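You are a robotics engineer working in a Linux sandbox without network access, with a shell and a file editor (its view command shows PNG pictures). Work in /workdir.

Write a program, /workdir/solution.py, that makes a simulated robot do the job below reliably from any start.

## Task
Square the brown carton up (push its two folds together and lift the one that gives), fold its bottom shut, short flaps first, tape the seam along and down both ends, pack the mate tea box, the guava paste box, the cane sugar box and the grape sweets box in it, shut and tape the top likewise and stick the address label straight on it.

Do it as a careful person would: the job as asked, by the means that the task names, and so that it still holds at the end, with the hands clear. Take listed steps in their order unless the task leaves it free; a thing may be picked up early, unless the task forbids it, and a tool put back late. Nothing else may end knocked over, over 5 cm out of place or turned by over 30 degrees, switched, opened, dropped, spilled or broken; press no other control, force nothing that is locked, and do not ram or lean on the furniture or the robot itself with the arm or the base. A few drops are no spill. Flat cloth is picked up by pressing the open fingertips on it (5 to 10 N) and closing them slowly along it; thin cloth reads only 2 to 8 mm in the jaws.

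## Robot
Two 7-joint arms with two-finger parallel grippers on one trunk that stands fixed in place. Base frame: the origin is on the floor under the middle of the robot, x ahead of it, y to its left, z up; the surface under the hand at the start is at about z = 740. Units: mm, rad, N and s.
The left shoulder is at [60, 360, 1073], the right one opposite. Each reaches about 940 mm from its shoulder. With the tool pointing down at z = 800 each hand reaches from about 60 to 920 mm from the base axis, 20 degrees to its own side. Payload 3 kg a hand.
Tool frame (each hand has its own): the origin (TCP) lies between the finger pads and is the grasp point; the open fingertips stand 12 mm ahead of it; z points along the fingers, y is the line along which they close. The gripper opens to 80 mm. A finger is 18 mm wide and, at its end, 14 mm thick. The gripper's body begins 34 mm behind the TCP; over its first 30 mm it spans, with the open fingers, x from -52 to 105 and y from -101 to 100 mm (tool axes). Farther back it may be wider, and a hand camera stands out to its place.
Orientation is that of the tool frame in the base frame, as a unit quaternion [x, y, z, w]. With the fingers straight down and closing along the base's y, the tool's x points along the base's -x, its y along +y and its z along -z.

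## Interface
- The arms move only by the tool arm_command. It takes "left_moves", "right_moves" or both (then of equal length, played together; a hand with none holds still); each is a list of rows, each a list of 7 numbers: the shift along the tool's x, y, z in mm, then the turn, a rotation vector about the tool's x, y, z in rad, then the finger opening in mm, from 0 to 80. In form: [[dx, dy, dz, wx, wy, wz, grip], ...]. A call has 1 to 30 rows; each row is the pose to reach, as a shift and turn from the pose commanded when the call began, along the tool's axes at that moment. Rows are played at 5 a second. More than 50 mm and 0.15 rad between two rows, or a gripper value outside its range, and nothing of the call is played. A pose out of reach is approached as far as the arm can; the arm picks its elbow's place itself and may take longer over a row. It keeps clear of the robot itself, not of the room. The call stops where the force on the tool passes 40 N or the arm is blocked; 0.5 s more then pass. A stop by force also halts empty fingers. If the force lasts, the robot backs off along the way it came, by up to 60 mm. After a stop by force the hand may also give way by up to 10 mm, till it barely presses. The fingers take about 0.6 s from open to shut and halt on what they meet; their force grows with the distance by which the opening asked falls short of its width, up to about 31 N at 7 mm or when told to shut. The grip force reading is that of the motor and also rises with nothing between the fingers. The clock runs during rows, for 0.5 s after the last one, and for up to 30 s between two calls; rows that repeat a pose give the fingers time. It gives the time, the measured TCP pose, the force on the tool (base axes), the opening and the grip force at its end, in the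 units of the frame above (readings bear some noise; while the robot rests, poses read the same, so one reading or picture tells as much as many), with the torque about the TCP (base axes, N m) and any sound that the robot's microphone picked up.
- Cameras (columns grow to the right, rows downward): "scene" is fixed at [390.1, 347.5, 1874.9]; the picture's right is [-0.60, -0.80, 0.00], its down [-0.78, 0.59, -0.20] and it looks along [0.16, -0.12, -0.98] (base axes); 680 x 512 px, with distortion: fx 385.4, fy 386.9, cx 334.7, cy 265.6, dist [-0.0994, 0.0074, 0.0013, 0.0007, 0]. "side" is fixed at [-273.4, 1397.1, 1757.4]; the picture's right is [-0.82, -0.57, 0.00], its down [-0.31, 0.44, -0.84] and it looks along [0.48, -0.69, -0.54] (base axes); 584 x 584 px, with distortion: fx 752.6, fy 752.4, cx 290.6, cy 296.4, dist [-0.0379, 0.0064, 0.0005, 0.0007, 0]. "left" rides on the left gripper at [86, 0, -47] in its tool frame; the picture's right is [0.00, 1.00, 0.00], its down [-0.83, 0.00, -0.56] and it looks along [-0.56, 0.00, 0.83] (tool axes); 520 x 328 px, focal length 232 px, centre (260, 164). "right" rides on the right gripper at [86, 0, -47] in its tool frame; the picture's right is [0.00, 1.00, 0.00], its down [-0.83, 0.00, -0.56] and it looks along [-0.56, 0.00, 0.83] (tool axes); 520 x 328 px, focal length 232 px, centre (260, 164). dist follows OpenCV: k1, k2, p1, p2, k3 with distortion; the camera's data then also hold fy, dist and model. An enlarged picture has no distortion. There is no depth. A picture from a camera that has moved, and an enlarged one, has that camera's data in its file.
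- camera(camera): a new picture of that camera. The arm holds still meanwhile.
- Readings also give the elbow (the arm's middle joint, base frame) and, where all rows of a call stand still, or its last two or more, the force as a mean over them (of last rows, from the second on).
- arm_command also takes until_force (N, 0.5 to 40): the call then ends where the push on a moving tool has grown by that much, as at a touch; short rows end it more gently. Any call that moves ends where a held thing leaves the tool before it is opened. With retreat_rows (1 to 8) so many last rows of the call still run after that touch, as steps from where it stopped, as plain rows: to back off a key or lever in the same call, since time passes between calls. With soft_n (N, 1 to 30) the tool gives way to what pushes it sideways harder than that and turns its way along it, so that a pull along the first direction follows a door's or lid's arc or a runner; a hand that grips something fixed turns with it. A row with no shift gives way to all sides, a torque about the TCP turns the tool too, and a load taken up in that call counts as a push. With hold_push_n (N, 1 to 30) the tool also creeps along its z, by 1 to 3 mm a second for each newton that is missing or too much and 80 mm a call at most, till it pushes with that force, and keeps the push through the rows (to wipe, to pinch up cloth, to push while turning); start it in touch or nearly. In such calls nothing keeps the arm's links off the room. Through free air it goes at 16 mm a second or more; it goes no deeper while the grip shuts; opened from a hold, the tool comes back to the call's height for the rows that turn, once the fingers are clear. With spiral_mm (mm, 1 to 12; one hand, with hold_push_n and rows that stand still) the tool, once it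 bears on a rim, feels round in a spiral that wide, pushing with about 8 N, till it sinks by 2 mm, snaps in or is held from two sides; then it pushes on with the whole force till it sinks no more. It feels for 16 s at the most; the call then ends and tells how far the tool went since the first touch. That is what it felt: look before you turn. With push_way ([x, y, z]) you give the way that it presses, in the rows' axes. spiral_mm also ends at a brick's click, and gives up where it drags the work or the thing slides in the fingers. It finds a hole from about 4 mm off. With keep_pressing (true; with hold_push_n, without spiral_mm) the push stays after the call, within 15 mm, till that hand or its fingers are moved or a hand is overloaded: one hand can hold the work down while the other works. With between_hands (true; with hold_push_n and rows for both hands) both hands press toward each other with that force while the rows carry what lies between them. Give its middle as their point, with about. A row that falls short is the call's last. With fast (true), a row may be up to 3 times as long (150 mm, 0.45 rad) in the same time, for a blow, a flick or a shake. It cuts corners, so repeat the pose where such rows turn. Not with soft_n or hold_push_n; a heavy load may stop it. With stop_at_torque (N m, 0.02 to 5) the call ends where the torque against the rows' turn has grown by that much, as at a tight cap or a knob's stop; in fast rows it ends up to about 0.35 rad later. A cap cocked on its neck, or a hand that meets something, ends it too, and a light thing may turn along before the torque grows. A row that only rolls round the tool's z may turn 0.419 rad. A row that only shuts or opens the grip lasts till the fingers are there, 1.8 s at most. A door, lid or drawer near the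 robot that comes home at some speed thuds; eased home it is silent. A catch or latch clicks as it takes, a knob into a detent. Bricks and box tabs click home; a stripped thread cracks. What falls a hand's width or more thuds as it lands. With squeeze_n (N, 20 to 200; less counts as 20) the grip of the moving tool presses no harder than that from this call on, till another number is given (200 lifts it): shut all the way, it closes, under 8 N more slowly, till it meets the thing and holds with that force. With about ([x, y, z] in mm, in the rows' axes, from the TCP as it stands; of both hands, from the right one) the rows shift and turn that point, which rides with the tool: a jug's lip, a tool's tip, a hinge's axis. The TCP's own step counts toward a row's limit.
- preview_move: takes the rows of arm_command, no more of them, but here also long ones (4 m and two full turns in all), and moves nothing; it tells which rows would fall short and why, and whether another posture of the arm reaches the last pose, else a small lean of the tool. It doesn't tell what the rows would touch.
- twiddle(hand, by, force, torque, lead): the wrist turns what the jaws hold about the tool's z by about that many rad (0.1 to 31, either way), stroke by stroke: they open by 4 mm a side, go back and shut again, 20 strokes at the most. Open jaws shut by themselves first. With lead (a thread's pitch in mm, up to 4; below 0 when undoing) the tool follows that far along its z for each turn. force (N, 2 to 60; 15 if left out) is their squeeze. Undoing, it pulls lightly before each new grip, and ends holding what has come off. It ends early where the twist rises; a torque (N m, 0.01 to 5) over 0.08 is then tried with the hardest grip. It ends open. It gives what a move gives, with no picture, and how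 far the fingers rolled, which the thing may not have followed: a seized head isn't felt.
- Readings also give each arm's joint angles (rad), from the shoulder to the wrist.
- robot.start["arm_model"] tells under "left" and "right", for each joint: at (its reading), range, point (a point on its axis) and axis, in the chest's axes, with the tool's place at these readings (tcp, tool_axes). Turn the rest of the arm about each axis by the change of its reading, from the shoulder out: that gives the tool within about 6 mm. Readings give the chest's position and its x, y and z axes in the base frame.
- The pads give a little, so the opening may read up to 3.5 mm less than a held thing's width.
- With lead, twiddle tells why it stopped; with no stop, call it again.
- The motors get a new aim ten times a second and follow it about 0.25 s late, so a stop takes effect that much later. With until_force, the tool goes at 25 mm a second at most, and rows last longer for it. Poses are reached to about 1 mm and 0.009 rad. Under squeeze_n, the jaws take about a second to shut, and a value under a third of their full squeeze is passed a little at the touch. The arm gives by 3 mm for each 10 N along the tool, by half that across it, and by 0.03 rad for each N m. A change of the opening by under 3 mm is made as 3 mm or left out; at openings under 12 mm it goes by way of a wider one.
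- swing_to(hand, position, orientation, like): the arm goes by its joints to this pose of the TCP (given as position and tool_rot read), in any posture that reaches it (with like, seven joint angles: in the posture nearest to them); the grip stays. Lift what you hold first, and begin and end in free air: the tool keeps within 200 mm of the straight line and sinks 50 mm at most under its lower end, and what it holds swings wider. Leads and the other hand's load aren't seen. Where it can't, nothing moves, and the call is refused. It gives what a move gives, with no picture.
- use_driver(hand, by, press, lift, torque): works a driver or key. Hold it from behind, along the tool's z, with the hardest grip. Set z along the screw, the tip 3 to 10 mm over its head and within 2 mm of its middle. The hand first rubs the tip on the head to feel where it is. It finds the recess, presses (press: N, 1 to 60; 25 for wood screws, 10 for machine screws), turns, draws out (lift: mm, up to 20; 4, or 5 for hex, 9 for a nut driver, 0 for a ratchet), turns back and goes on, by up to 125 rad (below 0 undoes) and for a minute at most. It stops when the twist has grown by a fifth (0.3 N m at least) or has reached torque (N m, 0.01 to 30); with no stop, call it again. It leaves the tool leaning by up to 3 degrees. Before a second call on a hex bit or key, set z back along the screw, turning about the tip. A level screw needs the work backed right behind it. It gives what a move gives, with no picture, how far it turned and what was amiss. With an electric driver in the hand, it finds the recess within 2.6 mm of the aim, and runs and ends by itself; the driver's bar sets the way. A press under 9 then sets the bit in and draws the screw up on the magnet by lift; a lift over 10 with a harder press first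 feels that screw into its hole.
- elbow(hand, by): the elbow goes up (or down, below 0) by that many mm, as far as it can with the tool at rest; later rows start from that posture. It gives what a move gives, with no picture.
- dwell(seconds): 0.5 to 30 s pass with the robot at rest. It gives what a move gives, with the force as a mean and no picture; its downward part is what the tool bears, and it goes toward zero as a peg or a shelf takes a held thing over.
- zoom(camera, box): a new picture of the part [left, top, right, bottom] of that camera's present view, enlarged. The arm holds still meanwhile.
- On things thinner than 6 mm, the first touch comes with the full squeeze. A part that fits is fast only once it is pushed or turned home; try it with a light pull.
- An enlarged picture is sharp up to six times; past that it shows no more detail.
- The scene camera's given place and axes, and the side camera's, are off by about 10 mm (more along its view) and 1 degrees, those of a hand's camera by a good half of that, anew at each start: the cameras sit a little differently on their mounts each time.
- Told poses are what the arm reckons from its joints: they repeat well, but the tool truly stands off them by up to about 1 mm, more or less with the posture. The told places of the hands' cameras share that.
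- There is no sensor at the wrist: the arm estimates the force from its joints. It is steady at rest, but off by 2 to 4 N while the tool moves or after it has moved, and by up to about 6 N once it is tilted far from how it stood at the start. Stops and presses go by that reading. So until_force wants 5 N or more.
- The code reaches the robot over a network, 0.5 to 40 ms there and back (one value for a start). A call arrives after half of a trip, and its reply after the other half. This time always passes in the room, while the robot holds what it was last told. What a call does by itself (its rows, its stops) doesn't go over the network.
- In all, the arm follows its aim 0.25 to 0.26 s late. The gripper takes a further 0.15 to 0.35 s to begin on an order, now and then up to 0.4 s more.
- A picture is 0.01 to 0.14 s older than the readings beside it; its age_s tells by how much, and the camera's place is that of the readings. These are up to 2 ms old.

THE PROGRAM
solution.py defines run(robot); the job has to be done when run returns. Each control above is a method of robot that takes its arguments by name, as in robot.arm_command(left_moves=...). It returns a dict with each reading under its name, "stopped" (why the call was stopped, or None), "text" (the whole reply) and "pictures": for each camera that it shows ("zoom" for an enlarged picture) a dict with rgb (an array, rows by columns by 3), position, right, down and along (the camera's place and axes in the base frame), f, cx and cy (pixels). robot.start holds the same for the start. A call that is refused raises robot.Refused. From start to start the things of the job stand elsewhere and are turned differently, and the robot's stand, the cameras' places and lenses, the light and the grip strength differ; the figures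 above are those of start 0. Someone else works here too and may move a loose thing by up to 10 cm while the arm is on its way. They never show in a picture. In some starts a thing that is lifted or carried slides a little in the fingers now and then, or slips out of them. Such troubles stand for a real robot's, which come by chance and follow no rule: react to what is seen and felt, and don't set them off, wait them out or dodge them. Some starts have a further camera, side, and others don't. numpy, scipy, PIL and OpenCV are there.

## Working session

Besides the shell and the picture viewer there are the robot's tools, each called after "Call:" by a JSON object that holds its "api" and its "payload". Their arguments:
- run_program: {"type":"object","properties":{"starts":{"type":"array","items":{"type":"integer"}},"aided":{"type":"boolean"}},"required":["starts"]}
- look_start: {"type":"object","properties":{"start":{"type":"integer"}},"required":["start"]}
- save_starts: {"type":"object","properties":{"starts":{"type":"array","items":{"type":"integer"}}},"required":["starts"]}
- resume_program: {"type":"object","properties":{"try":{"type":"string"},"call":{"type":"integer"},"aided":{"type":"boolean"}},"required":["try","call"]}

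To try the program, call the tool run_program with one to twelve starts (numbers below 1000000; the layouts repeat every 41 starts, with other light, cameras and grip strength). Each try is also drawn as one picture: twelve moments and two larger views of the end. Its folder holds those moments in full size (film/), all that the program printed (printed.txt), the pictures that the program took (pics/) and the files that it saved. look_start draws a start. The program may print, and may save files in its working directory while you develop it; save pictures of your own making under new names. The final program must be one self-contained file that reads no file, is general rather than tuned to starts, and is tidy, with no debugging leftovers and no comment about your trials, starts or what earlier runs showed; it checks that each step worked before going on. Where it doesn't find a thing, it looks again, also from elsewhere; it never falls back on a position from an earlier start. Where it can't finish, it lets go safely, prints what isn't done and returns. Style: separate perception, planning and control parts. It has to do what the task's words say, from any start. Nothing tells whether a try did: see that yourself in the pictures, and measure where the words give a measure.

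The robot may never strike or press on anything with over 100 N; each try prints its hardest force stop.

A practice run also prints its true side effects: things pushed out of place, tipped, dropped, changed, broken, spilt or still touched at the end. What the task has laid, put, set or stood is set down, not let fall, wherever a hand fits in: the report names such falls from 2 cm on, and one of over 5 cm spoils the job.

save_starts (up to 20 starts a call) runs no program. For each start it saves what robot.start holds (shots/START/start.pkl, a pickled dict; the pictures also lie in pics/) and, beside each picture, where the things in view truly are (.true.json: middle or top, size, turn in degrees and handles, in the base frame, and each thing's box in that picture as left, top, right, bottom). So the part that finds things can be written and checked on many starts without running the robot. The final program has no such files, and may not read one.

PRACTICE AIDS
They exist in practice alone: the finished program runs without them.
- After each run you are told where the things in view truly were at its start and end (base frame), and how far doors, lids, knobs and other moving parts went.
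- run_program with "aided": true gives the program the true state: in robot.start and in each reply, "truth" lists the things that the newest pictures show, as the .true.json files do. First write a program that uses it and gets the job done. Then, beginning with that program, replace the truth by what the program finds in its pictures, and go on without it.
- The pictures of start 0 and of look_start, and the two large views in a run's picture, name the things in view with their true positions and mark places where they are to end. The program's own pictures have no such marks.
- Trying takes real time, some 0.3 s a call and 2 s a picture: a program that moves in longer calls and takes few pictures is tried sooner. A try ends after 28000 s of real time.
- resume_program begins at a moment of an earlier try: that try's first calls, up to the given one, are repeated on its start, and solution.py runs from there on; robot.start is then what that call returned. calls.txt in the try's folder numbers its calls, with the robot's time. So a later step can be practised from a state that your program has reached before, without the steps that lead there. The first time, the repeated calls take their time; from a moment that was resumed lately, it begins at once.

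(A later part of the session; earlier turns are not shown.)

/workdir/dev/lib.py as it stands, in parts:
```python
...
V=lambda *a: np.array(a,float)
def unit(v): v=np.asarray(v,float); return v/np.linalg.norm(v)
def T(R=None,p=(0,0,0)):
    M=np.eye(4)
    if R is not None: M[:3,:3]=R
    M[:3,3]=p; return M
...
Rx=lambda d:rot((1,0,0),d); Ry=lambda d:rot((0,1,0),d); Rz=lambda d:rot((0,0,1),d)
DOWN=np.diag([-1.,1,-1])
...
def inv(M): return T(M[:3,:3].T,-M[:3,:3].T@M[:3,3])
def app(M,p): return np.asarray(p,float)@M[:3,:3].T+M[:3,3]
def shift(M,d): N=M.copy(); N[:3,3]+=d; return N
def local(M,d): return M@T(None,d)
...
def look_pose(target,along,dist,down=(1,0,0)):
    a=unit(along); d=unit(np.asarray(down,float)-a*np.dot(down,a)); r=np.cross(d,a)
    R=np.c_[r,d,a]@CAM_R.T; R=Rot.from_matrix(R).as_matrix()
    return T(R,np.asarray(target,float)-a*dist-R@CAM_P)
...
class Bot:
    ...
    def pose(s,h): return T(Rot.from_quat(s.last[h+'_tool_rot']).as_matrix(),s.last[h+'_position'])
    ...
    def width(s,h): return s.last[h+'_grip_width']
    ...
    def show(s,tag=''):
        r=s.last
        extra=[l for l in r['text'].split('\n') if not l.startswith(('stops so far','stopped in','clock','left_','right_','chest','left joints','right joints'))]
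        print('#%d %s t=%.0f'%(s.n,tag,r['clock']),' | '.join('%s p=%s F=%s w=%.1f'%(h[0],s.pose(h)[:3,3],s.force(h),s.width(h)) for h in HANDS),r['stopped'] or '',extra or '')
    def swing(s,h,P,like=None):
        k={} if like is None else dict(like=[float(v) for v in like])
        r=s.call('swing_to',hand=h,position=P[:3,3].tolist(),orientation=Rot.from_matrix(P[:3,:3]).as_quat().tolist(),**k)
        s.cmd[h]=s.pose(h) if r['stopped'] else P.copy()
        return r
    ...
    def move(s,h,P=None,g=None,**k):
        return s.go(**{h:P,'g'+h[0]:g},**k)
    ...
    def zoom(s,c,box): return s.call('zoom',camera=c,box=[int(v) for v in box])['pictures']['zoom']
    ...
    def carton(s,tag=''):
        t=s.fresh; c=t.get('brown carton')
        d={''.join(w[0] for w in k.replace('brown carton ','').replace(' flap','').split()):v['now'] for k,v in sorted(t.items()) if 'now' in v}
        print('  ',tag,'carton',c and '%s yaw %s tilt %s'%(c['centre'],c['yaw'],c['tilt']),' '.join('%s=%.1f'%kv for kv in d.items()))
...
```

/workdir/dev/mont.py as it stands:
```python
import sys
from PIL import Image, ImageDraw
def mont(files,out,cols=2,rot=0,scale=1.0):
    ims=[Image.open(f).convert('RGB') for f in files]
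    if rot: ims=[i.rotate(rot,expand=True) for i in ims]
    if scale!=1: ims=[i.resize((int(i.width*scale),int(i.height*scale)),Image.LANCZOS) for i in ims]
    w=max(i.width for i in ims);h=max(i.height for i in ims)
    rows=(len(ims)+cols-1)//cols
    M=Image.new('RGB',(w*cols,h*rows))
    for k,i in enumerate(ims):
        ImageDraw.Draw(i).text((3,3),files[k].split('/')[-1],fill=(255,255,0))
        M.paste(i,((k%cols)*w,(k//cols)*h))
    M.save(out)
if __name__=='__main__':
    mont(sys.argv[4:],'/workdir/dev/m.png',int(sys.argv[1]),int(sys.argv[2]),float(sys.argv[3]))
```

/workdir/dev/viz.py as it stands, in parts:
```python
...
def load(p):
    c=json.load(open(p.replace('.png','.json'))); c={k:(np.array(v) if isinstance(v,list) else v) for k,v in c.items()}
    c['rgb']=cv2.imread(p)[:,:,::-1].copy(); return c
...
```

View /workdir/dev/m.png

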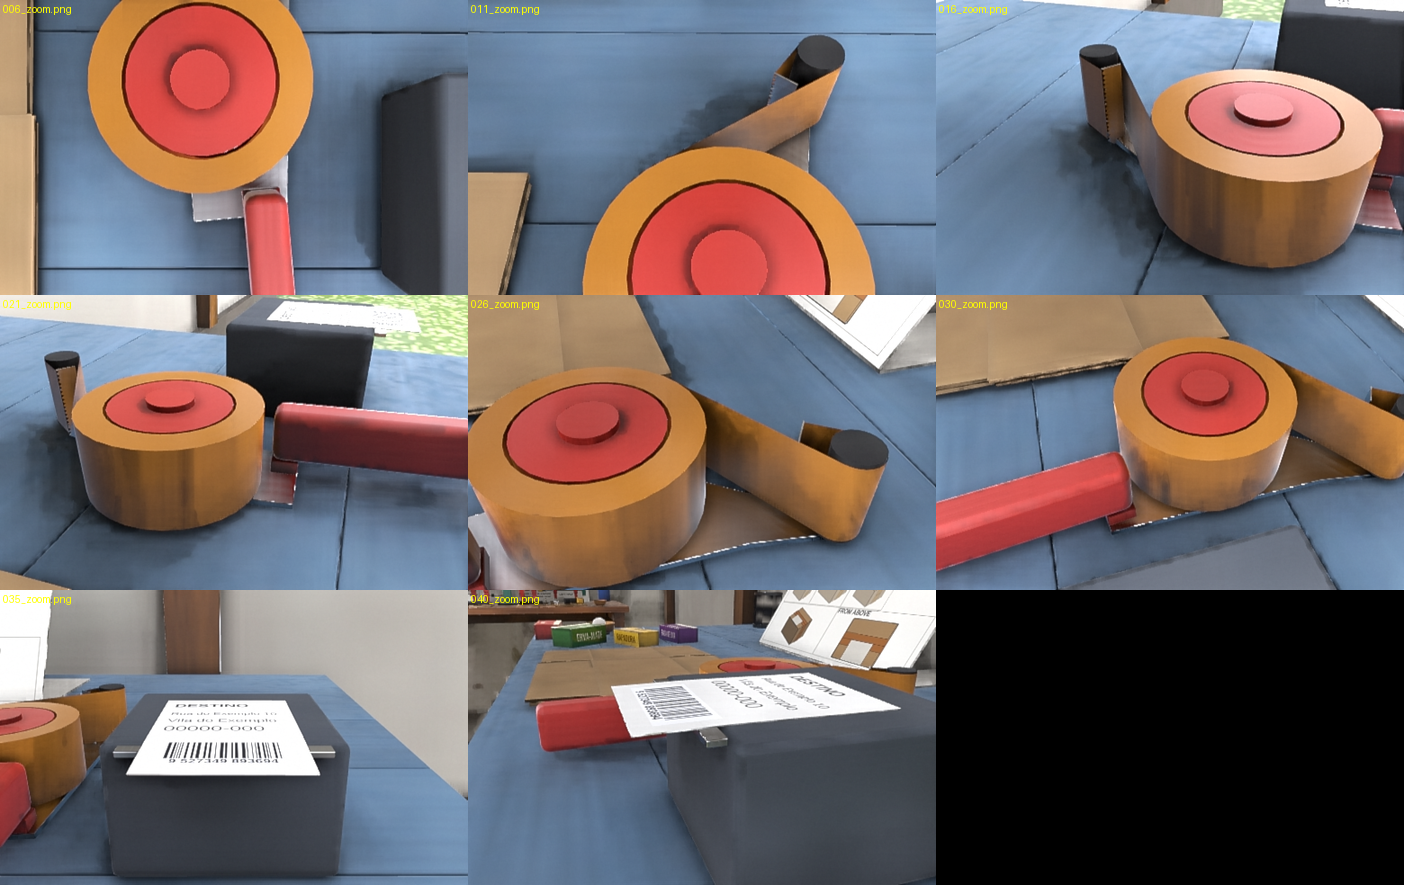

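```bash
cd /workdir; for r in 013 014 015; do echo == $r; cut -c1-230 runs/${r}_start0/printed.txt | head -48; done
```

```text
== 013
#3  t=7 l p=[575.1 226.3 900.3] F=[-0.9  0.2 -0.8] w=0.0 | r p=[ 576.8 -238.2  781. ] F=[ 0.4 -1.1 -2.2] w=45.0 stopped in row 5 (right hand): the force on the tool passed its limit at 145 N (the readings are from after the stop);
#4  t=9 l p=[575.  226.1 900.4] F=[-1.   0.4 -0.7] w=0.0 | r p=[ 576.8 -238.5  781. ] F=[ 0.1 -1.7 -1.9] w=21.8  
   gun  [614.0, -218.0, 769.0] 5.0 0 [[522.0, -243.0, 769.0]] M [0.14, 0.28, 0.35] gf 31.5
#5  t=10 l p=[575.1 226.1 900.3] F=[-1.2  0.3 -0.8] w=0.0 | r p=[ 577.4 -238.3  809.5] F=[ 0.9 -1.2 -8.9] w=21.8  
   gun  [614.0, -218.0, 797.0] 5.0 0 [[522.0, -243.0, 798.0]] M [0.1, 0.37, -0.03] gf 30.9
#6  t=12 l p=[575.1 226.1 900.3] F=[-0.8  0.3 -0.5] w=0.0 | r p=[ 577.2 -238.  1019.4] F=[ 0.4  1.2 -5.5] w=21.8  
   gun  [614.0, -218.0, 1007.0] 5.0 0 [[522.0, -243.0, 1008.0]] M [-0.21, 0.25, 0.15] gf 31.1
#8  t=17 l p=[575.1 226.1 900.3] F=[-0.9  0.3 -0.3] w=0.0 | r p=[ 722.8  -20.  1029.7] F=[ 1.9  3.7 -4.8] w=21.8  
   gun  [741.0, -8.0, 991.0] 25.0 90 [[723.0, -9.0, 1085.0]] M [-0.23, 0.24, 0.6] gf 31.4
[ 723.  -20. 1085.    1.]
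#11  t=21 l p=[575.1 225.4 760.4] F=[-6.1  2.  14.2] w=0.0 | r p=[ 722.7  -20.4 1030. ] F=[ 0.2  1.4 -4. ] w=21.8  
#12  t=23 l p=[575.3 225.4 760.4] F=[-5.9  2.  14.3] w=0.0 | r p=[722.4 -19.7 955. ] F=[ 1.   2.4 -2. ] w=21.8  
#13 770 t=24 l p=[575.4 225.4 760.4] F=[-5.4  1.8 14. ] w=0.0 | r p=[722.5 -20.  949.7] F=[ 1.6  2.2 -3. ] w=21.8  
   gun  [740.0, -8.0, 911.0] 22.0 90 [[722.0, -8.0, 1005.0]] M [-0.32, 0.16, 0.73] gf 31.2
#14 767 t=25 l p=[575.5 225.3 760.4] F=[-5.5  1.9 14. ] w=0.0 | r p=[722.4 -20.  947.3] F=[ 0.9  2.  -1.6] w=21.8  
   gun  [740.0, -8.0, 909.0] 22.0 90 [[722.0, -8.0, 1002.0]] M [-0.47, 0.11, 0.65] gf 31.4
#15 764 t=26 l p=[575.5 225.3 760.4] F=[-4.9  1.6 13.9] w=0.0 | r p=[723.3 -20.  944.4] F=[ 0.5  2.4 -2.5] w=21.8  
   gun  [741.0, -8.0, 906.0] 22.0 90 [[723.0, -8.0, 999.0]] M [-0.37, 0.07, 0.49] gf 30.4
#16 761 t=27 l p=[575.6 225.3 760.4] F=[-4.7  1.6 13.6] w=0.0 | r p=[723.4 -19.9 944.3] F=[1.3 2.1 5.3] w=21.8  
   gun  [741.0, -8.0, 906.0] 23.0 90 [[723.0, -8.0, 999.0]] M [-0.44, 0.16, 0.49] gf 31.2
#17 758 t=28 l p=[575.6 225.3 760.4] F=[-4.4  1.8 13.6] w=0.0 | r p=[723.8 -19.7 944.1] F=[1.9 2.1 9. ] w=21.8  
   gun  [741.0, -8.0, 906.0] 48.0 90 [[724.0, -8.0, 999.0]] M [-0.42, 0.24, 0.49] gf 30.9
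#18 755 t=30 l p=[575.6 225.3 760.5] F=[-3.9  1.8 13.1] w=0.0 | r p=[723.9 -20.  944. ] F=[ 2.7  1.6 14.2] w=21.8  
   gun  [741.0, -8.0, 905.0] 141.0 90 [[724.0, -8.0, 999.0]] M [-0.31, 0.33, 0.56] gf 31.5
#20 680 t=31 l p=[575.8 225.2 760.4] F=[-3.7  1.7 13.1] w=0.0 | r p=[714.  -19.3 944. ] F=[ 4.9  3.1 17.9] w=21.8  
   gun  [731.0, -7.0, 906.0] 97.0 90 [[714.0, -8.0, 999.0]] M [-0.24, 0.27, 0.69] gf 30.8
#21 670 t=32 l p=[575.8 225.2 760.4] F=[-1.8  2.1 12.6] w=0.0 | r p=[703.9 -18.9 944.4] F=[ 3.5  1.6 20. ] w=21.8  
   gun  [721.0, -7.0, 906.0] 111.0 90 [[704.0, -7.0, 999.0]] M [-0.27, 0.38, 0.57] gf 31.1
#22 650 t=33 l p=[575.8 225.2 760.4] F=[-1.8  2.1 12.8] w=0.0 | r p=[684.  -18.7 944.2] F=[ 4.2  2.3 18.1] w=21.8  
   gun  [701.0, -7.0, 906.0] 125.0 90 [[684.0, -7.0, 999.0]] M [-0.07, 0.41, 0.65] gf 31.2
#23 620 t=35 l p=[575.8 225.2 760.4] F=[-1.7  2.2 12.6] w=0.0 | r p=[654.  -18.5 944.2] F=[ 3.8  0.7 19.4] w=21.8  
   gun  [671.0, -7.0, 906.0] 149.0 90 [[655.0, -7.0, 999.0]] M [-0.29, 0.64, 0.59] gf 31.5
#24 590 t=36 l p=[575.9 225.1 760.4] F=[-1.5  1.9 12.6] w=0.0 | r p=[624.1 -18.2 944.1] F=[ 3.9  3.1 19. ] w=21.8  
   gun  [641.0, -6.0, 906.0] 157.0 90 [[625.0, -7.0, 999.0]] M [0.26, 0.61, 0.57] gf 30.8
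#25 560 t=38 l p=[575.9 225.1 760.4] F=[-1.3  2.1 12.5] w=0.0 | r p=[594.5 -18.7 944.1] F=[ 3.  3. 23.] w=21.8  
   gun  [612.0, -7.0, 906.0] 170.0 90 [[595.0, -7.0, 999.0]] M [-0.02, 0.61, 0.49] gf 30.7
#27  t=39 l p=[576.  225.  760.3] F=[-2.2  2.2 13.2] w=0.0 | r p=[583.  -20.3 954.8] F=[ 1.1  2.4 -2.9] w=21.8  
   gun  [600.0, -9.0, 916.0] -113.0 90 [[583.0, -8.0, 1010.0]] M [-0.17, 0.19, 0.39] gf 30.7
#28  t=41 l p=[576.  225.  760.3] F=[-2.2  2.  13.3] w=0.0 | r p=[582.3 -20.1 979.6] F=[ 2.1  3.1 -3.2] w=21.8  
   gun  [600.0, -9.0, 941.0] -111.0 90 [[583.0, -8.0, 1035.0]] M [-0.34, 0.13, 0.61] gf 30.7
#29  t=42 l p=[576.  225.  760.3] F=[-2.3  1.9 13.2] w=0.0 | r p=[ 582.5  -20.1 1009.8] F=[ 0.9  3.5 -4.7] w=21.8  
   gun  [600.0, -8.0, 971.0] -109.0 90 [[583.0, -8.0, 1065.0]] M [-0.14, 0.26, 0.44] gf 30.7
== 014
#3  t=7 l p=[576.4 224.3 950. ] F=[-0.6 -0.3 -2.8] w=80.0 | r p=[ 577.1 -238.4  781.5] F=[ 1.5 -2.4 -2.3] w=45.0  
#4  t=9 l p=[576.5 224.3 950. ] F=[-0.6 -0.5 -2.9] w=80.0 | r p=[ 577.  -238.6  781.5] F=[ 2.4 -2.1 -2. ] w=21.8  
   gun  [613.0, -218.0, 769.0] 5.0 0 [[522.0, -243.0, 769.0]] M [0.3, 0.14, 0.14] gf 32.0
#5  t=10 l p=[576.6 224.3 949.9] F=[-0.6 -0.1 -2.8] w=80.0 | r p=[ 576.7 -238.2  821.4] F=[ 1.3 -0.7 -6.8] w=21.8  
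   gun  [613.0, -218.0, 809.0] 5.0 0 [[521.0, -243.0, 809.0]] M [0.04, 0.38, 0.09] gf 31.0
#6  t=13 l p=[576.5 224.3 949.9] F=[-0.7 -0.3 -2.9] w=80.0 | r p=[ 577.  -238.5 1031.9] F=[ 1.1  1.1 -5.9] w=21.8  
   gun  [613.0, -218.0, 1019.0] 5.0 0 [[522.0, -243.0, 1019.0]] M [-0.19, 0.33, 0.21] gf 31.0
#10 -45 t=21 l p=[576.4 224.3 950. ] F=[-0.8  0.  -2.8] w=80.0 | r p=[521.7 -22.7 910.8] F=[-0.4  0.2  6.6] w=21.8  
   gun  [561.0, -10.0, 897.0] 0.0 90 [[481.0, -11.0, 949.0]] M [-0.4, -0.32, 0.47] gf 31.1
#11  t=22 l p=[576.5 224.2 950. ] F=[-0.8  0.2 -2.8] w=80.0 | r p=[474.2 -22.9 910.6] F=[1.5 1.  5.7] w=21.8  
    carton [575.0, 155.0, 746.0] yaw -90.0 tilt 2 bb=0.0 bt=0.0 bw=178.0 fb=0.0 ft=0.0 lb=0.0 lt=0.0 lw=2.0
#12  t=24 l p=[576.4 224.2 950. ] F=[-0.9  0.2 -2.9] w=80.0 | r p=[426.8 -22.8 910.3] F=[1.5 2.5 4.5] w=21.8  
#13  t=26 l p=[576.6 224.3 949.9] F=[-1.   0.3 -2.9] w=80.0 | r p=[425.7 -23.1 939.9] F=[ 1.2  2.9 -4.2] w=21.8  
    carton [575.0, 155.0, 742.0] yaw -90.0 tilt 0 bb=0.0 bt=0.0 bw=178.0 fb=0.0 ft=0.0 lb=0.0 lt=0.0 lw=2.0
#17 -70 t=30 l p=[576.5 224.3 950. ] F=[-0.9 -0.2 -2.7] w=80.0 | r p=[467.1 -23.1 851.5] F=[0.5 2.3 3.2] w=21.8  
   gun  [509.0, -11.0, 856.0] 0.0 90 [[415.0, -10.0, 869.0]] M [-0.43, -0.59, 0.46] gf 30.9
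#18  t=32 l p=[576.5 224.2 949.9] F=[-1.  -0.2 -2.9] w=80.0 | r p=[419.6 -23.4 850.7] F=[1.9 3.6 3.2] w=21.8  
    carton [575.0, 155.0, 746.0] yaw -90.0 tilt 2 bb=0.0 bt=0.0 bw=178.0 fb=0.0 ft=-0.0 lb=0.0 lt=0.0 lw=2.0
#19  t=34 l p=[576.5 224.3 950. ] F=[-0.9 -0.3 -2.6] w=80.0 | r p=[372.3 -23.6 850.7] F=[1.7 1.1 3.4] w=21.8  
#20  t=36 l p=[576.6 224.3 949.9] F=[-1.2 -0.3 -2.8] w=80.0 | r p=[371.9 -23.3 882.2] F=[-0.5  2.1 -4.8] w=21.8  
    carton [575.0, 155.0, 742.0] yaw -90.0 tilt 0 bb=0.0 bt=0.0 bw=178.0 fb=0.0 ft=-0.0 lb=0.0 lt=0.0 lw=2.0
#24 25 t=42 l p=[576.5 224.3 950. ] F=[ 0.  -0.3 -2.8] w=80.0 | r p=[732.2 -23.9 909.3] F=[1.6 2.  4.4] w=21.8  
   gun  [732.0, -11.0, 869.0] 177.0 91 [[757.0, -13.0, 961.0]] M [-0.37, 0.41, 0.6] gf 30.9
#25  t=44 l p=[576.5 224.2 950. ] F=[ 0.1 -0.2 -2.8] w=80.0 | r p=[684.5 -23.1 908.8] F=[3.4 1.  4.7] w=21.8  
    carton [575.0, 155.0, 746.0] yaw -90.0 tilt 2 bb=0.0 bt=0.4 bw=178.0 fb=-0.0 ft=0.0 lb=0.0 lt=0.0 lw=2.0
#26  t=46 l p=[576.6 224.2 949.9] F=[ 0.4 -0.2 -2.7] w=80.0 | r p=[636.6 -23.1 909. ] F=[3.2 1.  4.6] w=21.8  
#27  t=48 l p=[576.6 224.3 949.9] F=[ 0.2 -0.1 -2.7] w=80.0 | r p=[636.6 -22.9 938.9] F=[ 1.3  2.7 -4. ] w=21.8  
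    carton [575.0, 155.0, 742.0] yaw -90.0 tilt 0 bb=0.0 bt=0.4 bw=178.0 fb=-0.0 ft=0.0 lb=0.0 lt=0.0 lw=2.0
#31 -30 t=53 l p=[576.4 224.3 950. ] F=[ 0.5 -0.2 -2.2] w=80.0 | r p=[468.7 -22.4 932. ] F=[0.1 1.6 7.2] w=21.8  
   gun  [502.0, -9.0, 910.0] 3.0 92 [[439.0, -12.0, 982.0]] M [-0.34, -0.17, 0.68] gf 31.1
#32  t=54 l p=[576.4 224.2 950. ] F=[ 0.5 -0.3 -2.4] w=80.0 | r p=[516.6 -22.2 931.8] F=[-1.   0.2  7.7] w=21.8  
    carton [575.0, 155.0, 746.0] yaw -90.0 tilt 2 bb=0.0 bt=0.4 bw=178.0 fb=0.0 ft=0.0 lb=0.0 lt=0.0 lw=2.0
#33  t=56 l p=[576.4 224.3 950. ] F=[ 0.5 -0.3 -2.5] w=80.0 | r p=[563.7 -22.6 931.9] F=[-1.3  1.2  5.3] w=21.8  
#34  t=58 l p=[576.6 224.3 949.9] F=[ 0.7 -0.2 -2.5] w=80.0 | r p=[563.7 -23.3 961.8] F=[ 0.4  2.2 -3.7] w=21.8  
    carton [575.0, 155.0, 742.0] yaw -90.0 tilt 0 bb=0.0 bt=0.4 bw=178.0 fb=0.0 ft=0.0 lb=0.0 lt=0.0 lw=2.0
== 015
#3  t=7 l p=[551.6 374.9 932.8] F=[-1.2  0.3 -2.1] w=80.0 | r p=[ 576.3 -237.8  781.5] F=[ 2.5  0.4 -1.2] w=45.0  
#4  t=9 l p=[551.7 374.7 932.8] F=[-1.3  0.2 -2.2] w=80.0 | r p=[ 576.9 -238.2  781.3] F=[ 1.2 -1.8 -1.5] w=21.8  
   gun  [614.0, -218.0, 769.0] 5.0 0 [[522.0, -243.0, 769.0]] M [0.21, 0.24, 0.25] gf 31.5
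#5  t=10 l p=[551.6 374.8 932.8] F=[-1.2  0.2 -2.2] w=80.0 | r p=[ 577.1 -238.   818.5] F=[ 2.  -0.3 -2.1] w=0.0 stopped in row 4 (right hand): the held thing left the tool; the commanded pose is now the measured one 
   gun  [613.0, -218.0, 769.0] 5.0 0 [[521.0, -243.0, 769.0]] M [0.08, 0.22, 0.02] gf 24.2
#6  t=13 l p=[551.6 374.8 932.8] F=[-0.8  0.5 -2.2] w=80.0 | r p=[ 576.9 -238.1 1031.6] F=[ 0.2  0.4 -2.3] w=0.0  
   gun  [613.0, -218.0, 769.0] 5.0 0 [[521.0, -243.0, 769.0]] M [0.0, -0.06, 0.13] gf 24.2
#10 -40 t=21 l p=[551.7 374.8 932.8] F=[-0.6  0.8 -3.2] w=80.0 | r p=[509.8 176.9 913.8] F=[1.  2.5 2.7] w=0.0  
   gun  [613.0, -218.0, 769.0] 5.0 0 [[521.0, -243.0, 769.0]] M [-0.43, 0.11, 0.57] gf 24.2
#11 580 t=22 l p=[551.7 374.8 932.8] F=[-0.5  0.7 -3. ] w=80.0 | r p=[489.8 176.8 914.2] F=[0.6 3.  0.7] w=0.0  
    carton [575.0, 155.0, 742.0] yaw -90.0 tilt 0 bb=0.0 bw=178.0 fb=0.0 ft=0.0 lb=0.0 lt=0.0 lw=2.0
#12 560 t=23 l p=[551.7 374.8 932.7] F=[-0.6  0.6 -3.2] w=80.0 | r p=[469.4 176.5 913.7] F=[2.2 2.9 0.5] w=0.0  
    carton [575.0, 155.0, 742.0] yaw -90.0 tilt 0 bb=0.0 bw=178.0 fb=0.0 ft=0.0 lb=0.0 lt=0.0 lw=2.0
#13 540 t=24 l p=[551.7 374.8 932.7] F=[-0.6  0.8 -3.2] w=80.0 | r p=[449.6 176.7 913.9] F=[2.4 2.2 1.4] w=0.0  
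    carton [575.0, 155.0, 742.0] yaw -90.0 tilt 0 bb=0.0 bw=178.0 fb=0.0 ft=0.0 lb=0.0 lt=0.0 lw=2.0
#15 520 t=25 l p=[551.7 374.8 932.7] F=[-0.5  0.9 -3.1] w=80.0 | r p=[429.7 176.8 914.7] F=[1.1 2.3 1.2] w=0.0  
    carton [575.0, 155.0, 742.0] yaw -90.0 tilt 0 bb=0.0 bw=178.0 fb=0.0 ft=0.0 lb=0.0 lt=0.0 lw=2.0
#16 500 t=26 l p=[551.7 374.8 932.7] F=[-0.5  1.  -3.1] w=80.0 | r p=[409.9 176.7 913.9] F=[0.2 2.5 1.1] w=0.0  
    carton [575.0, 155.0, 742.0] yaw -90.0 tilt 0 bb=0.0 bw=178.0 fb=0.0 ft=0.0 lb=0.0 lt=0.0 lw=2.0
#17 480 t=27 l p=[551.7 374.8 932.7] F=[-0.7  0.8 -2.8] w=80.0 | r p=[389.1 177.2 914.2] F=[1.8 2.1 0.6] w=0.0  
    carton [575.0, 155.0, 742.0] yaw -90.0 tilt 0 bb=0.0 bw=178.0 fb=0.0 ft=0.0 lb=0.0 lt=0.0 lw=2.0
#19  t=29 l p=[551.7 374.7 932.8] F=[-0.6  0.8 -2.8] w=80.0 | r p=[388.9 176.7 949.2] F=[ 0.5  0.6 -0.7] w=0.0  
    carton [575.0, 155.0, 742.0] yaw -90.0 tilt 0 bb=0.0 bw=178.0 fb=0.0 ft=0.0 lb=0.0 lt=0.0 lw=2.0
```

```bash
cd /workdir; cat dev/kin.py; cat > dev/t2.py <<'E'
import json,glob,numpy as np,pickle
np.set_printoptions(precision=0,suppress=True,linewidth=200)
for s in range(41):
    t={}
    for f in glob.glob(f'shots/{s}/pics/*.true.json'):
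        for o in json.load(open(f))['things']: t[o['name']]=o
    g=t.get('red tape gun'); l=t.get('address label'); c=t['brown carton']
    line='%2d c %4.0f %4.0f %4.0f'%(s,*c['centre'][:2],c['yaw'])
    if g: line+=' | gun h %4.0f %4.0f %3.0f'%(*g['handles'][0][:2],g['yaw'])
    if l: line+=' | lab %4.0f %4.0f %4.0f'%(*l['centre'][:2],l['yaw'])
    if g and l:
        a=np.radians(g['yaw']); R=np.array([[np.cos(a),np.sin(a)],[-np.sin(a),np.cos(a)]])
        d=R@(np.array(l['centre'][:2])-g['handles'][0][:2]); line+=' in gun %4.0f %4.0f %3.0f'%(*d,l['yaw']+90-g['yaw'])
    line+=' | '+' '.join('%3.0f,%3.0f'%tuple(t[k]['centre'][:2]) if k in t else '   -   ' for k in('mate tea box','guava paste box','cane sugar box','grape sweets box'))
    oth=[k for k in t if not k.startswith('brown') and 'box' not in k and k not in('red tape gun','address label')]
    line+=' '+' '.join('%s %.0f,%.0f'%(k[-6:],*t[k]['centre'][:2]) for k in oth)
    print(line)
s=pickle.load(open('shots/0/start.pkl','rb'))
for h in('left','right'):
    print(h,[ (j['range']) for j in s['arm_model'][h]['joints']] if 'joints' in s['arm_model'][h] else s['arm_model'][h])
E
python3 dev/t2.py
```

```text
class Kin:
    def __init__(s,start,h):
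        m=start['arm_model'][h]; s.at=np.array(m['at']); s.rng=np.array(m['range']); s.pt=np.array(m['point'])+V(0,0,1073); s.ax=np.array([unit(a) for a in m['axis']])
        s.home=T(Rot.from_matrix(np.array(m['tool_axes']).T).as_matrix(),np.array(m['tcp'])+V(0,0,1073))
        s.K=np.array([[[0,-a[2],a[1]],[a[2],0,-a[0]],[-a[1],a[0],0]] for a in s.ax]); s.K2=s.K@s.K
    def fk(s,q,full=False):
        d=q-s.at; Rs=np.eye(3)+np.sin(d)[:,None,None]*s.K+(1-np.cos(d))[:,None,None]*s.K2
        R=np.eye(3); p=np.zeros(3); A=np.empty((7,3)); P=np.empty((7,3))
        for i in range(7):
            A[i]=R@s.ax[i]; P[i]=R@s.pt[i]+p; R=R@Rs[i]; p=P[i]-R@s.pt[i]
        M=T(R,p)@s.home
        return (M,A,P) if full else M
    def ik(s,G,q,it=60,centre=0.15):
        q=np.array(q,float); mid=s.rng.mean(1); half=(s.rng[:,1]-s.rng[:,0])/2
        for k in range(it):
            M,A,P=s.fk(q,True)
            e=np.r_[(G[:3,3]-M[:3,3])/300,Rot.from_matrix(G[:3,:3]@M[:3,:3].T).as_rotvec()]
            J=np.vstack([np.cross(A,M[:3,3]-P).T/300,A.T]); Ji=J.T@np.linalg.inv(J@J.T+1e-3*np.eye(6))
            u=(q-mid)/half; g=-centre*u**5*(k<it-6)
            dq=Ji@e+g-Ji@(J@g); dq*=min(1,.4/max(1e-9,abs(dq).max()))
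            q=np.clip(q+dq,s.rng[:,0],s.rng[:,1])
            if abs(dq).max()<1e-3: break
        d,a=gap(s.fk(q),G)
        return q,d+300*a,np.minimum(q-s.rng[:,0],s.rng[:,1]-q).min()
 0 c  575  155  -90 | gun h  522 -243   5 | lab  565 -370  -90 in gun   32 -130  -5 | 506,385 439,528 619,355 719,391 l ball 557,554
 1 c  675  155  -90 | gun h  622 -243   5 | lab  665 -370  -90 in gun   32 -130  -5 | 690,358 553,328 814,371 752,499 l ball 657,554 n dish 660,560
 2 c  546   50  -70 | gun h  585 -403  14 | lab  655 -551 -111 in gun   32 -161 -35 | 521,257 468,381 662,257 792,287 l ball 609,420
 3 c  623  124  -91 | lab  677 -383 -114 | 657,341 612,459 794,331 805,454 l ball 618,560 n dish 624,563
 4 c  626  170  -87 | lab  509 -388 -101 | 495,360 566,451 639,339 743,408 l ball 592,541 n dish 597,546
 5 c  675   55  -90 | lab  665 -470  -90 | 595,250 595,350 718,318 764,437 l ball 657,454 n dish 660,460
 6 c  681  109  -80 | gun h  638 -267   2 | lab  610 -445  -93 in gun  -34 -177  -5 | 640,297 625,382 903,257 775,323 feeder 636,-446 l ball 631,518
 7 c  630  -12  -97 | gun h  511 -380   6 | lab  679 -529 -102 in gun  152 -166 -18 | 542,169 536,276 726,164 679,282 l ball 507,415 n dish 511,421
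 8 c  712   32 -121 | gun h  598 -342  -1 | lab  632 -485  -84 in gun   36 -142   7 | 703,255 570,312 865,261 896,387 l ball 688,374 n dish 691,380
 9 c  575  105  -90 | lab  565 -420  -90 | 468,261 450,471 708,291 644,445 l ball 557,504 n dish 560,510
10 c  572   29  -82 | lab  609 -553  -66 | 632,242 509,293 764,200 814,341 l ball 562,406 n dish 563,412
11 c  575  123  -64 | gun h  580 -234  -4 | lab  541 -403 -128 in gun  -27 -171 -34 | 499,345 463,457 643,339 656,474 l ball 611,579
12 c  606  114  -90 | gun h  572 -224  -8 | lab  523 -398 -109 in gun  -24 -179 -11 | 629,448 499,338 654,320 770,392 l ball 479,519 n dish 483,524 feeder 547,-407
13 c  534   14  -69 | gun h  571 -353   8 | lab  658 -493 -118 in gun   67 -151 -36 | 472,246 484,345 695,238 594,227 feeder 680,-505 l ball 491,480 n dish 492,486
14 c  675  155  -90 | gun h  622 -244   5 | lab  665 -370  -90 in gun   32 -129  -5 | 597,326 595,450 730,350 772,460 l ball 657,554 n dish 660,560
15 c  575   55  -90 | gun h  522 -343   5 | lab  565 -470  -90 in gun   32 -130  -5 | 453,259 458,420 689,222 649,392 l ball 557,454
16 c  648   44  -86 | gun h  618 -350  18 | lab  563 -521  -64 in gun -105 -146   8 | 509,296 609,353 662,242 801,319 l ball 568,467 n dish 567,473
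17 c  583  137  -69 | gun h  605 -231  -3 | lab  547 -380 -103 in gun  -50 -152 -10 | 472,337 569,474 706,370 587,372 l ball 498,577 n dish 501,583
18 c  575    5  -90 | lab  565 -520  -90 | 464,188 495,300 615,183 725,310 
19 c  661   43  -72 | gun h  639 -325  14 | lab  504 -484  -90 in gun -169 -122 -14 | 535,243 512,332 747,223 706,342 l ball 642,430 n dish 647,434
20 c  534  173  -91 | lab  644 -389  -93 | 519,335 554,451 662,365 672,490 l ball 503,596 n dish 508,600
21 c  632   59 -119 | lab  530 -500  -78 | 480,236 456,372 646,265 739,371 l ball 590,405 n dish 593,411
22 c  597   -3  -90 | gun h  539 -375  14 | lab  601 -542 -112 in gun   20 -177 -36 | 624,194 456,304 719,182 575,313 l ball 469,416 n dish 474,420
23 c  620   89  -65 | gun h  569 -280   2 | lab  658 -459 -125 in gun   83 -182 -37 | 622,297 737,494 785,269 764,387 l ball 611,530 n dish 617,533
24 c  619  142  -99 | gun h  522 -243   5 | lab  565 -370  -90 in gun   32 -130  -5 | 457,338 495,450 722,307 687,489 l ball 557,554 n dish 560,560
25 c  549   59  -97 | gun h  558 -328  18 | lab  629 -498  -69 in gun   15 -184   3 | 519,248 500,370 661,282 676,390 l ball 541,499 n dish 546,503
26 c  672  179  -87 | lab  770 -413  -73 | 607,358 649,453 758,339 854,493 l ball 722,569 n dish 726,574
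27 c  586  108   13 | gun h  602 -169  23 | lab  604 -333  -86 in gun  -62 -152 -19 | 512,327 551,512 634,339 777,540 l ball 564,638 n dish 565,644
28 c  572  -12  -85 | gun h  572 -358   6 | lab  595 -565 -100 in gun    1 -208 -16 | 570,199 552,308 733,213 864,249 l ball 692,376 n dish 696,381
29 c  668   25  -89 | lab  577 -478  -95 | 591,247 543,362 723,267 808,394 l ball 697,446
30 c  575  155  -90 | gun h  522 -243   5 | lab  565 -370  -90 in gun   32 -130  -5 | 457,531 527,352 633,335 729,348 l ball 557,554 n dish 560,560
31 c  683  110  -93 | gun h  731 -262   6 | lab  685 -471  -78 in gun  -68 -203   6 | 605,299 648,408 795,307 876,426 
32 c  649  178  -90 | lab  687 -409  -74 | 561,360 606,466 721,358 842,407 l ball 592,569 n dish 593,575
33 c  575  155  -90 | gun h  522 -243   5 | lab  565 -370  -90 in gun   32 -130  -5 | 473,334 541,461 615,345 710,448 l ball 557,554 n dish 560,560
34 c  657   38 -100 | gun h  641 -316  -8 | lab  583 -508  -82 in gun  -31 -198  16 | 578,234 590,367 710,301 847,400 l ball 586,493 feeder 609,-505 n dish 589,498
35 c  602   33  -64 | gun h  565 -325   7 | lab  708 -497 -111 in gun  121 -188 -28 | 524,244 556,349 663,317 766,371 l ball 594,455
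36 c  646  163  -75 | gun h  602 -204  13 | lab  503 -375  -93 in gun -135 -144 -16 | 473,315 456,436 592,363 806,332 l ball 643,571 n dish 648,575
37 c  743   55  -94 | gun h  581 -322  16 | lab  725 -505  -99 in gun   88 -216 -25 | 527,261 581,362 725,231 716,384 l ball 588,440 n dish 591,446
38 c  611  165   14 | gun h  600 -214  15 | lab  544 -389  -82 in gun  -99 -155  -7 | 515,379 514,534 683,388 723,560 l ball 612,535 n dish 616,540
39 c  733   35  -94 | gun h  617 -347   0 | lab  735 -493  -97 in gun  118 -146  -7 | 595,216 633,339 760,280 836,390 l ball 697,462 n dish 703,465
40 c  725  105  -90 | gun h  691 -244   5 | lab  644 -431 -100 in gun  -63 -182 -15 | 672,318 687,415 795,282 825,442 l ball 709,538 n dish 712,544
left {'at': [-0.05952, -0.36059, 0.04136, 2.5494, 0.01745, 0.95452, -0.03054], 'range': [[-2.86234, 2.86234], [-1.72788, 1.72788], [-2.86234, 2.86234], [0.10472, 3.03687], [-2.86234, 2.86234], [-0.57596, 3.12414], [-3.64774, 2.07694]], 'point': [[60.0, 360.0, 0.0], [60.0, 360.0, 0.0], [-51.3, 353.4, 295.7], [25.9, 354.6, 324.8], [386.5, 364.4, 169.4], [386.5, 364.4, 169.4], [474.2, 367.1, 62.2]], 'axis': [[0.0, 0.0, -1.0], [-0.0595, 0.9982, 0.0], [0.3523, 0.021, -0.9357], [-0.0209, 0.9997, 0.0146], [-0.8145, -0.0255, 0.5796], [-0.031, 0.9995, 0.0004], [0.002, -0.0003, 1.0]], 'slides': [False, False, False, False, False, False, False], 'tcp': [474.0, 367.2, -37.8], 'tool_axes': [[-1.0, -0.0004, 0.002], [-0.0004, 1.0, 0.0003], [-0.002, 0.0003, -1.0]]}
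right {'at': [0.44314, 0.49375, 0.08081, 1.54915, -0.04276, 1.10008, 0.53337], 'range': [[-2.86234, 2.86234], [-1.72788, 1.72788], [-2.86234, 2.86234], [0.10472, 3.03687], [-2.86234, 2.86234], [-0.57596, 3.12414], [-3.64774, 2.07694]], 'point': [[60.0, -360.0, 0.0], [60.0, -360.0, 0.0], [195.3, -295.8, 278.3], [257.8, -258.7, 239.3], [586.5, -68.6, 138.7], [586.5, -68.6, 138.7], [662.2, -23.8, 31.8]], 'axis': [[0.0, 0.0, 1.0], [-0.4288, 0.9034, 0.0], [0.4281, 0.2032, 0.8806], [-0.4916, 0.87, 0.0383], [0.7674, 0.4536, -0.4532], [-0.5088, 0.8609, 0.0002], [0.0001, 0.0003, -1.0]], 'slides': [False, False, False, False, False, False, False], 'tcp': [662.3, -23.7, -68.2], 'tool_axes': [[-1.0, -0.0003, -0.0001], [-0.0003, 1.0, 0.0003], [0.0001, 0.0003, -1.0]]}
```

```bash
cd /workdir; cat > dev/gun.py <<'E'
ROLLER=V(235,-33,0)
def gunpose(t,roller,th):
    t=unit(t); n=V(0,0,-1); gz=np.cross(t,n); a=np.radians(th)
    gx=n*np.cos(a)+t*np.sin(a); R=np.c_[gx,np.cross(gz,gx),gz]
    return T(R,np.asarray(roller,float)-R@ROLLER)
GRASP=T(DOWN,(55,0,2))
def gunline(b,tag=''):
    g=b.truth['red tape gun']; print('   gun',tag,g['centre'],g['yaw'],g['tilt'],g['handles'],'M',b.last['right_moment'],'gf',b.last['right_grip_force'],'in hand',app(inv(b.pose('right')),g['handles'][0]),app(inv(b.pose('right')),g['centre']))
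def takegun(b,lean=12):
    for k in range(3):
        g=b.truth['red tape gun']; G=T(Rz(g['yaw']),g['handles'][0]); P=G@GRASP@T(Rx(lean))
        b.move('right',local(P,V(0,0,-100)),g=50); b.move('right',local(P,V(0,0,-25))); b.move('right',P,hold=1,step=5); b.show()
        b.move('right',g=0,hold=3); b.show(); gunline(b)
        b.move('right',shift(P,V(0,0,40)),step=10,hold=2); b.show(); gunline(b)
        if b.width('right')>15: break
    b.move('right',shift(P,V(0,0,250)),hold=2); b.show(); gunline(b)
    return P
E
cat > dev/e1.py <<'E'
def run(robot):
    b=Bot(robot)
    b.swing('left',look_pose((570,190,770),(0.1,-1,-.6),330,down=(0,0,1)))
    print((DOWN@Rx(12))[:,2])
    takegun(b)
    t=V(-1,0,0); Y=190
    H=lambda x,z,th: gunpose(t,(x,Y,z),th)@GRASP
    b.swing('right',H(620,850,-30),like=[-0.46,0.42,0.87,1.92,1.54,1.09,0.89])
    for th,x0,x1 in ((-20,620,500),):
        b.move('right',H(x0,800,th)); b.move('right',H(x0,768,th),step=10,hold=1)
        b.move('right',H(x0,755,th),step=3,hold=2); b.show(th); gunline(b)
        for x in (600,580,560,540,520,500,480):
            b.move('right',H(x,755,th),step=8,hold=0); b.show(x); b.carton()
            if x in (540,480): b.zoom('left',[130,82,390,246])
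        b.move('right',H(480,790,th),step=8,hold=2); b.show(); b.carton(); gunline(b)
        b.zoom('left',[130,82,390,246])
E
dev/build.sh dev/gun.py dev/e1.py; cat dev/build.sh dev/pr.sh; python3 -c "
exec(open('dev/lib.py').read())
np.set_printoptions(precision=2)
print((DOWN@Rx(12))[:,2],(DOWN@Rx(-12))[:,2])"
```

```text
built
#!/bin/bash
# usage: build.sh exp.py  -> solution.py = lib + experiment
cd /workdir/dev; cat lib.py "$@" > ../solution.py; python3 -m py_compile ../solution.py && echo built
#!/bin/bash
# last run's printed output, compact
d=$(ls -d /workdir/runs/*/ | tail -${2:-1} | head -1); cut -c1-260 $d/printed.txt | ${1:-cat}
[ 0.   -0.21 -0.98] [ 0.    0.21 -0.98]cat: dev/gun.py: No such file or directory
cat: dev/e1.py: No such file or directory
```

```bash
cd /workdir; dev/build.sh gun.py e1.py
```

```text
built
```

Call:
{"api": "run_program", "payload": {"starts": [0], "aided": true}}

```text
start 0: the program ran to its end; ended at 32 s after 22 calls; force stops 0; side effects: parcel gun is still touched; picture: runs/016_start0/film.png
truly, at the start (base frame, mm): brown carton middle [575.0, 155.0, 742.0], turned -90.0 degrees; mate tea box middle [506.0, 385.0, 759.0], turned -136.0 degrees; brown carton inside top [520.0, 155.0, 818.0], turned -90.0 degrees; guava paste box middle [439.0, 528.0, 757.0], turned 87.0 degrees; cane sugar box middle [619.0, 355.0, 755.0], turned -63.0 degrees; grape sweets box middle [719.0, 391.0, 756.0], turned 103.0 degrees; address label middle [565.0, -370.0, 815.0], turned -90.0 degrees; brown carton back top flap middle [674.0, 5.0, 751.0], turned to 0.0 degrees (shut 90.0, open 0.0); brown carton back wall middle [575.0, 5.0, 751.0], turned to 178.0 degrees (shut 90.0, open 0.0); red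 tape gun middle [614.0, -218.0, 769.0], turned 5.0 degrees; brown carton back bottom flap middle [476.0, 5.0, 751.0], turned to 0.0 degrees (shut 90.0, open 0.0); brown carton front top flap middle [674.0, 155.0, 742.0], turned to 0.0 degrees (shut 90.0, open 0.0); brown carton left top flap middle [670.0, 190.0, 748.0], turned to 0.0 degrees (shut 90.0, open 0.0); brown carton left bottom flap middle [480.0, 190.0, 748.0], turned to 0.0 degrees (shut 90.0, open 0.0); table football ball middle [557.0, 554.0, 763.0], turned -176.0 degrees; brown carton left wall middle [575.0, 190.0, 748.0], turned to 2.0 degrees (shut 90.0, open 0.0)
truly, at the end (base frame, mm): brown carton middle [575.0, 155.0, 742.0], turned -90.0 degrees; mate tea box middle [506.0, 385.0, 759.0], turned -136.0 degrees; brown carton inside top [520.0, 155.0, 819.0], turned -90.0 degrees; guava paste box middle [439.0, 528.0, 757.0], turned 87.0 degrees; cane sugar box middle [619.0, 355.0, 755.0], turned -63.0 degrees; grape sweets box middle [719.0, 391.0, 756.0], turned 103.0 degrees; address label middle [565.0, -370.0, 815.0], turned -90.0 degrees; red tape gun middle [479.0, 189.0, 939.0], turned 1.0 degrees; brown carton left bottom flap middle [480.0, 190.0, 748.0], turned to 0.4 degrees (shut 90.0, open 0.0); brown carton front bottom flap middle [476.0, 155.0, 742.0], turned to -0.0 degrees (shut 90.0, open 0.0); table football ball middle [557.0, 554.0, 763.0], turned -176.0 degrees; brown carton left wall middle [575.0, 190.0, 748.0], turned to 2.0 degrees (shut 90.0, open 0.0); small wooden dish middle [560.0, 560.0, 754.0], turned -90.0 degrees; brown carton back bottom flap middle [476.0, 5.0, 751.0], turned to 0.0 degrees (shut 90.0, open 0.0); brown carton left top flap middle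 [670.0, 190.0, 748.0], turned to 0.0 degrees (shut 90.0, open 0.0); brown carton back wall middle [575.0, 5.0, 751.0], turned to 178.0 degrees (shut 90.0, open 0.0)
truly, parts that move: brown carton back top flap turns from 90 (shut) to 0 (open) degrees: 0 at the start, 0 to 0 on the way, 0 at the end; brown carton back wall turns from 90 (shut) to 0 (open) degrees: 178 at the start, 178 to 178 on the way, 178 at the end; brown carton back bottom flap turns from 90 (shut) to 0 (open) degrees: 0 at the start, 0 to 0 on the way, 0 at the end; brown carton front top flap turns from 90 (shut) to 0 (open) degrees: 0 at the start, 0 to 0 on the way, 0 at the end; brown carton left top flap turns from 90 (shut) to 0 (open) degrees: 0 at the start, 0 to 0 on the way, 0 at the end; brown carton left bottom flap turns from 90 (shut) to 0 (open) degrees: 0 at the start, 0 to 0.4 on the way, 0.4 at the end; brown carton left wall turns from 90 (shut) to 0 (open) degrees: 2 at the start, 2 to 2 on the way, 2 at the end; brown carton front bottom flap turns from 90 (shut) to 0 (open) degrees: 0 at the start, 0 to 0 on the way, -0 at the end
  810.7] F=[ 1.6 -1.3 -6.2] w=22.0  
   gun  [614.0, -218.0, 806.0] 5.0 12 [[522.0, -243.0, 810.0]] M [0.07, 0.41, -0.05] gf 30.9 in hand [55.   0.   0.9] [-38.8  17.2   1. ]
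#7  t=14 l p=[551.6 374.4 933.1] F=[-1.  -0.5 -2.2] w=80.0 | r p=[ 576.3 -238.  1021. ] F=[ 1.  -0.3 -7.8] w=22.0  
   gun  [614.0, -218.0, 1016.0] 5.0 12 [[522.0, -243.0, 1021.0]] M [-0.08, 0.35, 0.05] gf 30.7 in hand [54.5 -0.2  0.2] [-39.3  17.3   1.3]
#11 -20 t=22 l p=[551.3 374.5 933.3] F=[-0.2 -1.1 -1.9] w=80.0 | r p=[589.7 189.5 943. ] F=[-1.   1.5 11.3] w=22.0  
   gun  [620.0, 191.0, 913.0] 1.0 90 [[570.0, 190.0, 994.0]] M [-0.5, -0.01, 0.5] gf 31.5 in hand [54.7 -0.3  0.4] [-38.8  17.7   1.6]
#12 600 t=24 l p=[551.4 374.4 933.2] F=[ 0.  -1.  -1.7] w=80.0 | r p=[570.1 189.7 942.4] F=[4.  2.7 9. ] w=22.0  
    carton [575.0, 155.0, 742.0] yaw -90.0 tilt 0 bw=178.0 fb=0.0 ft=0.0 lb=0.0 lt=0.0 lw=2.0
#13 580 t=25 l p=[551.5 374.4 933.2] F=[ 0.  -1.  -1.8] w=80.0 | r p=[550.2 189.9 942.2] F=[ 3.4  2.8 12.6] w=22.0  
    carton [575.0, 155.0, 742.0] yaw -90.0 tilt 0 bw=178.0 fb=0.0 ft=0.0 lb=0.0 lt=0.0 lw=2.0
#14 560 t=26 l p=[551.5 374.5 933.2] F=[ 0.  -0.9 -1.8] w=80.0 | r p=[530.4 189.5 942.3] F=[ 0.4  3.3 10.4] w=22.0  
    carton [575.0, 155.0, 742.0] yaw -90.0 tilt 0 bw=178.0 fb=0.0 ft=0.0 lb=0.0 lt=0.0 lw=2.0
#15 540 t=27 l p=[551.5 374.5 933.2] F=[-0.1 -1.3 -2. ] w=80.0 | r p=[510.7 189.6 942.2] F=[ 3.1  4.2 13.3] w=22.0  
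    carton [575.0, 155.0, 742.0] yaw -90.0 tilt 0 bb=0.0 fb=0.0 ft=0.0 lb=0.0 lt=0.0 lw=2.0
#17 520 t=28 l p=[551.4 374.5 933.2] F=[-0.2 -1.1 -1.8] w=80.0 | r p=[490.6 189.3 942.2] F=[ 1.9  4.  11. ] w=22.0  
    carton [575.0, 155.0, 742.0] yaw -90.0 tilt 0 bb=0.0 fb=0.0 ft=0.0 lb=0.0 lt=0.0 lw=2.0
#18 500 t=29 l p=[551.4 374.4 933.2] F=[-0.2 -1.1 -1.5] w=80.0 | r p=[470.8 189.2 942. ] F=[ 3.6  1.  11.1] w=22.1  
    carton [575.0, 155.0, 742.0] yaw -90.0 tilt 0 bb=0.0 bw=178.0 fb=-0.0 lb=0.3 lt=0.0 lw=2.0
#19 480 t=30 l p=[551.5 374.4 933.2] F=[-0.1 -1.2 -1.6] w=80.0 | r p=[450.8 190.  941.6] F=[ 2.6  2.  10.6] w=22.1  
    carton [575.0, 155.0, 742.0] yaw -90.0 tilt 0 bb=0.0 bw=178.0 fb=-0.0 lb=0.4 lt=0.0 lw=2.0
#21  t=32 l p=[551.6 374.5 933.1] F=[-0.1 -1.3 -1.6] w=80.0 | r p=[449.5 187.5 969.9] F=[ 0.9  2.2 -2.6] w=22.0  
    carton [575.0, 155.0, 742.0] yaw -90.0 tilt 0 bb=0.0 bw=178.0 fb=-0.0 lb=0.4 lt=0.0 lw=2.0
   gun  [479.0, 189.0, 939.0] 1.0 90 [[431.0, 188.0, 1021.0]] M [-0.4, 0.12, 0.33] gf 30.7 in hand [54.3  0.2  0.3] [-39.2  17.1   1.6]
```

```bash
cd /workdir; python3 dev/mont.py 3 180 0.9 $(ls runs/016_start0/pics/*zoom.png)
```

```text
(no output)
```

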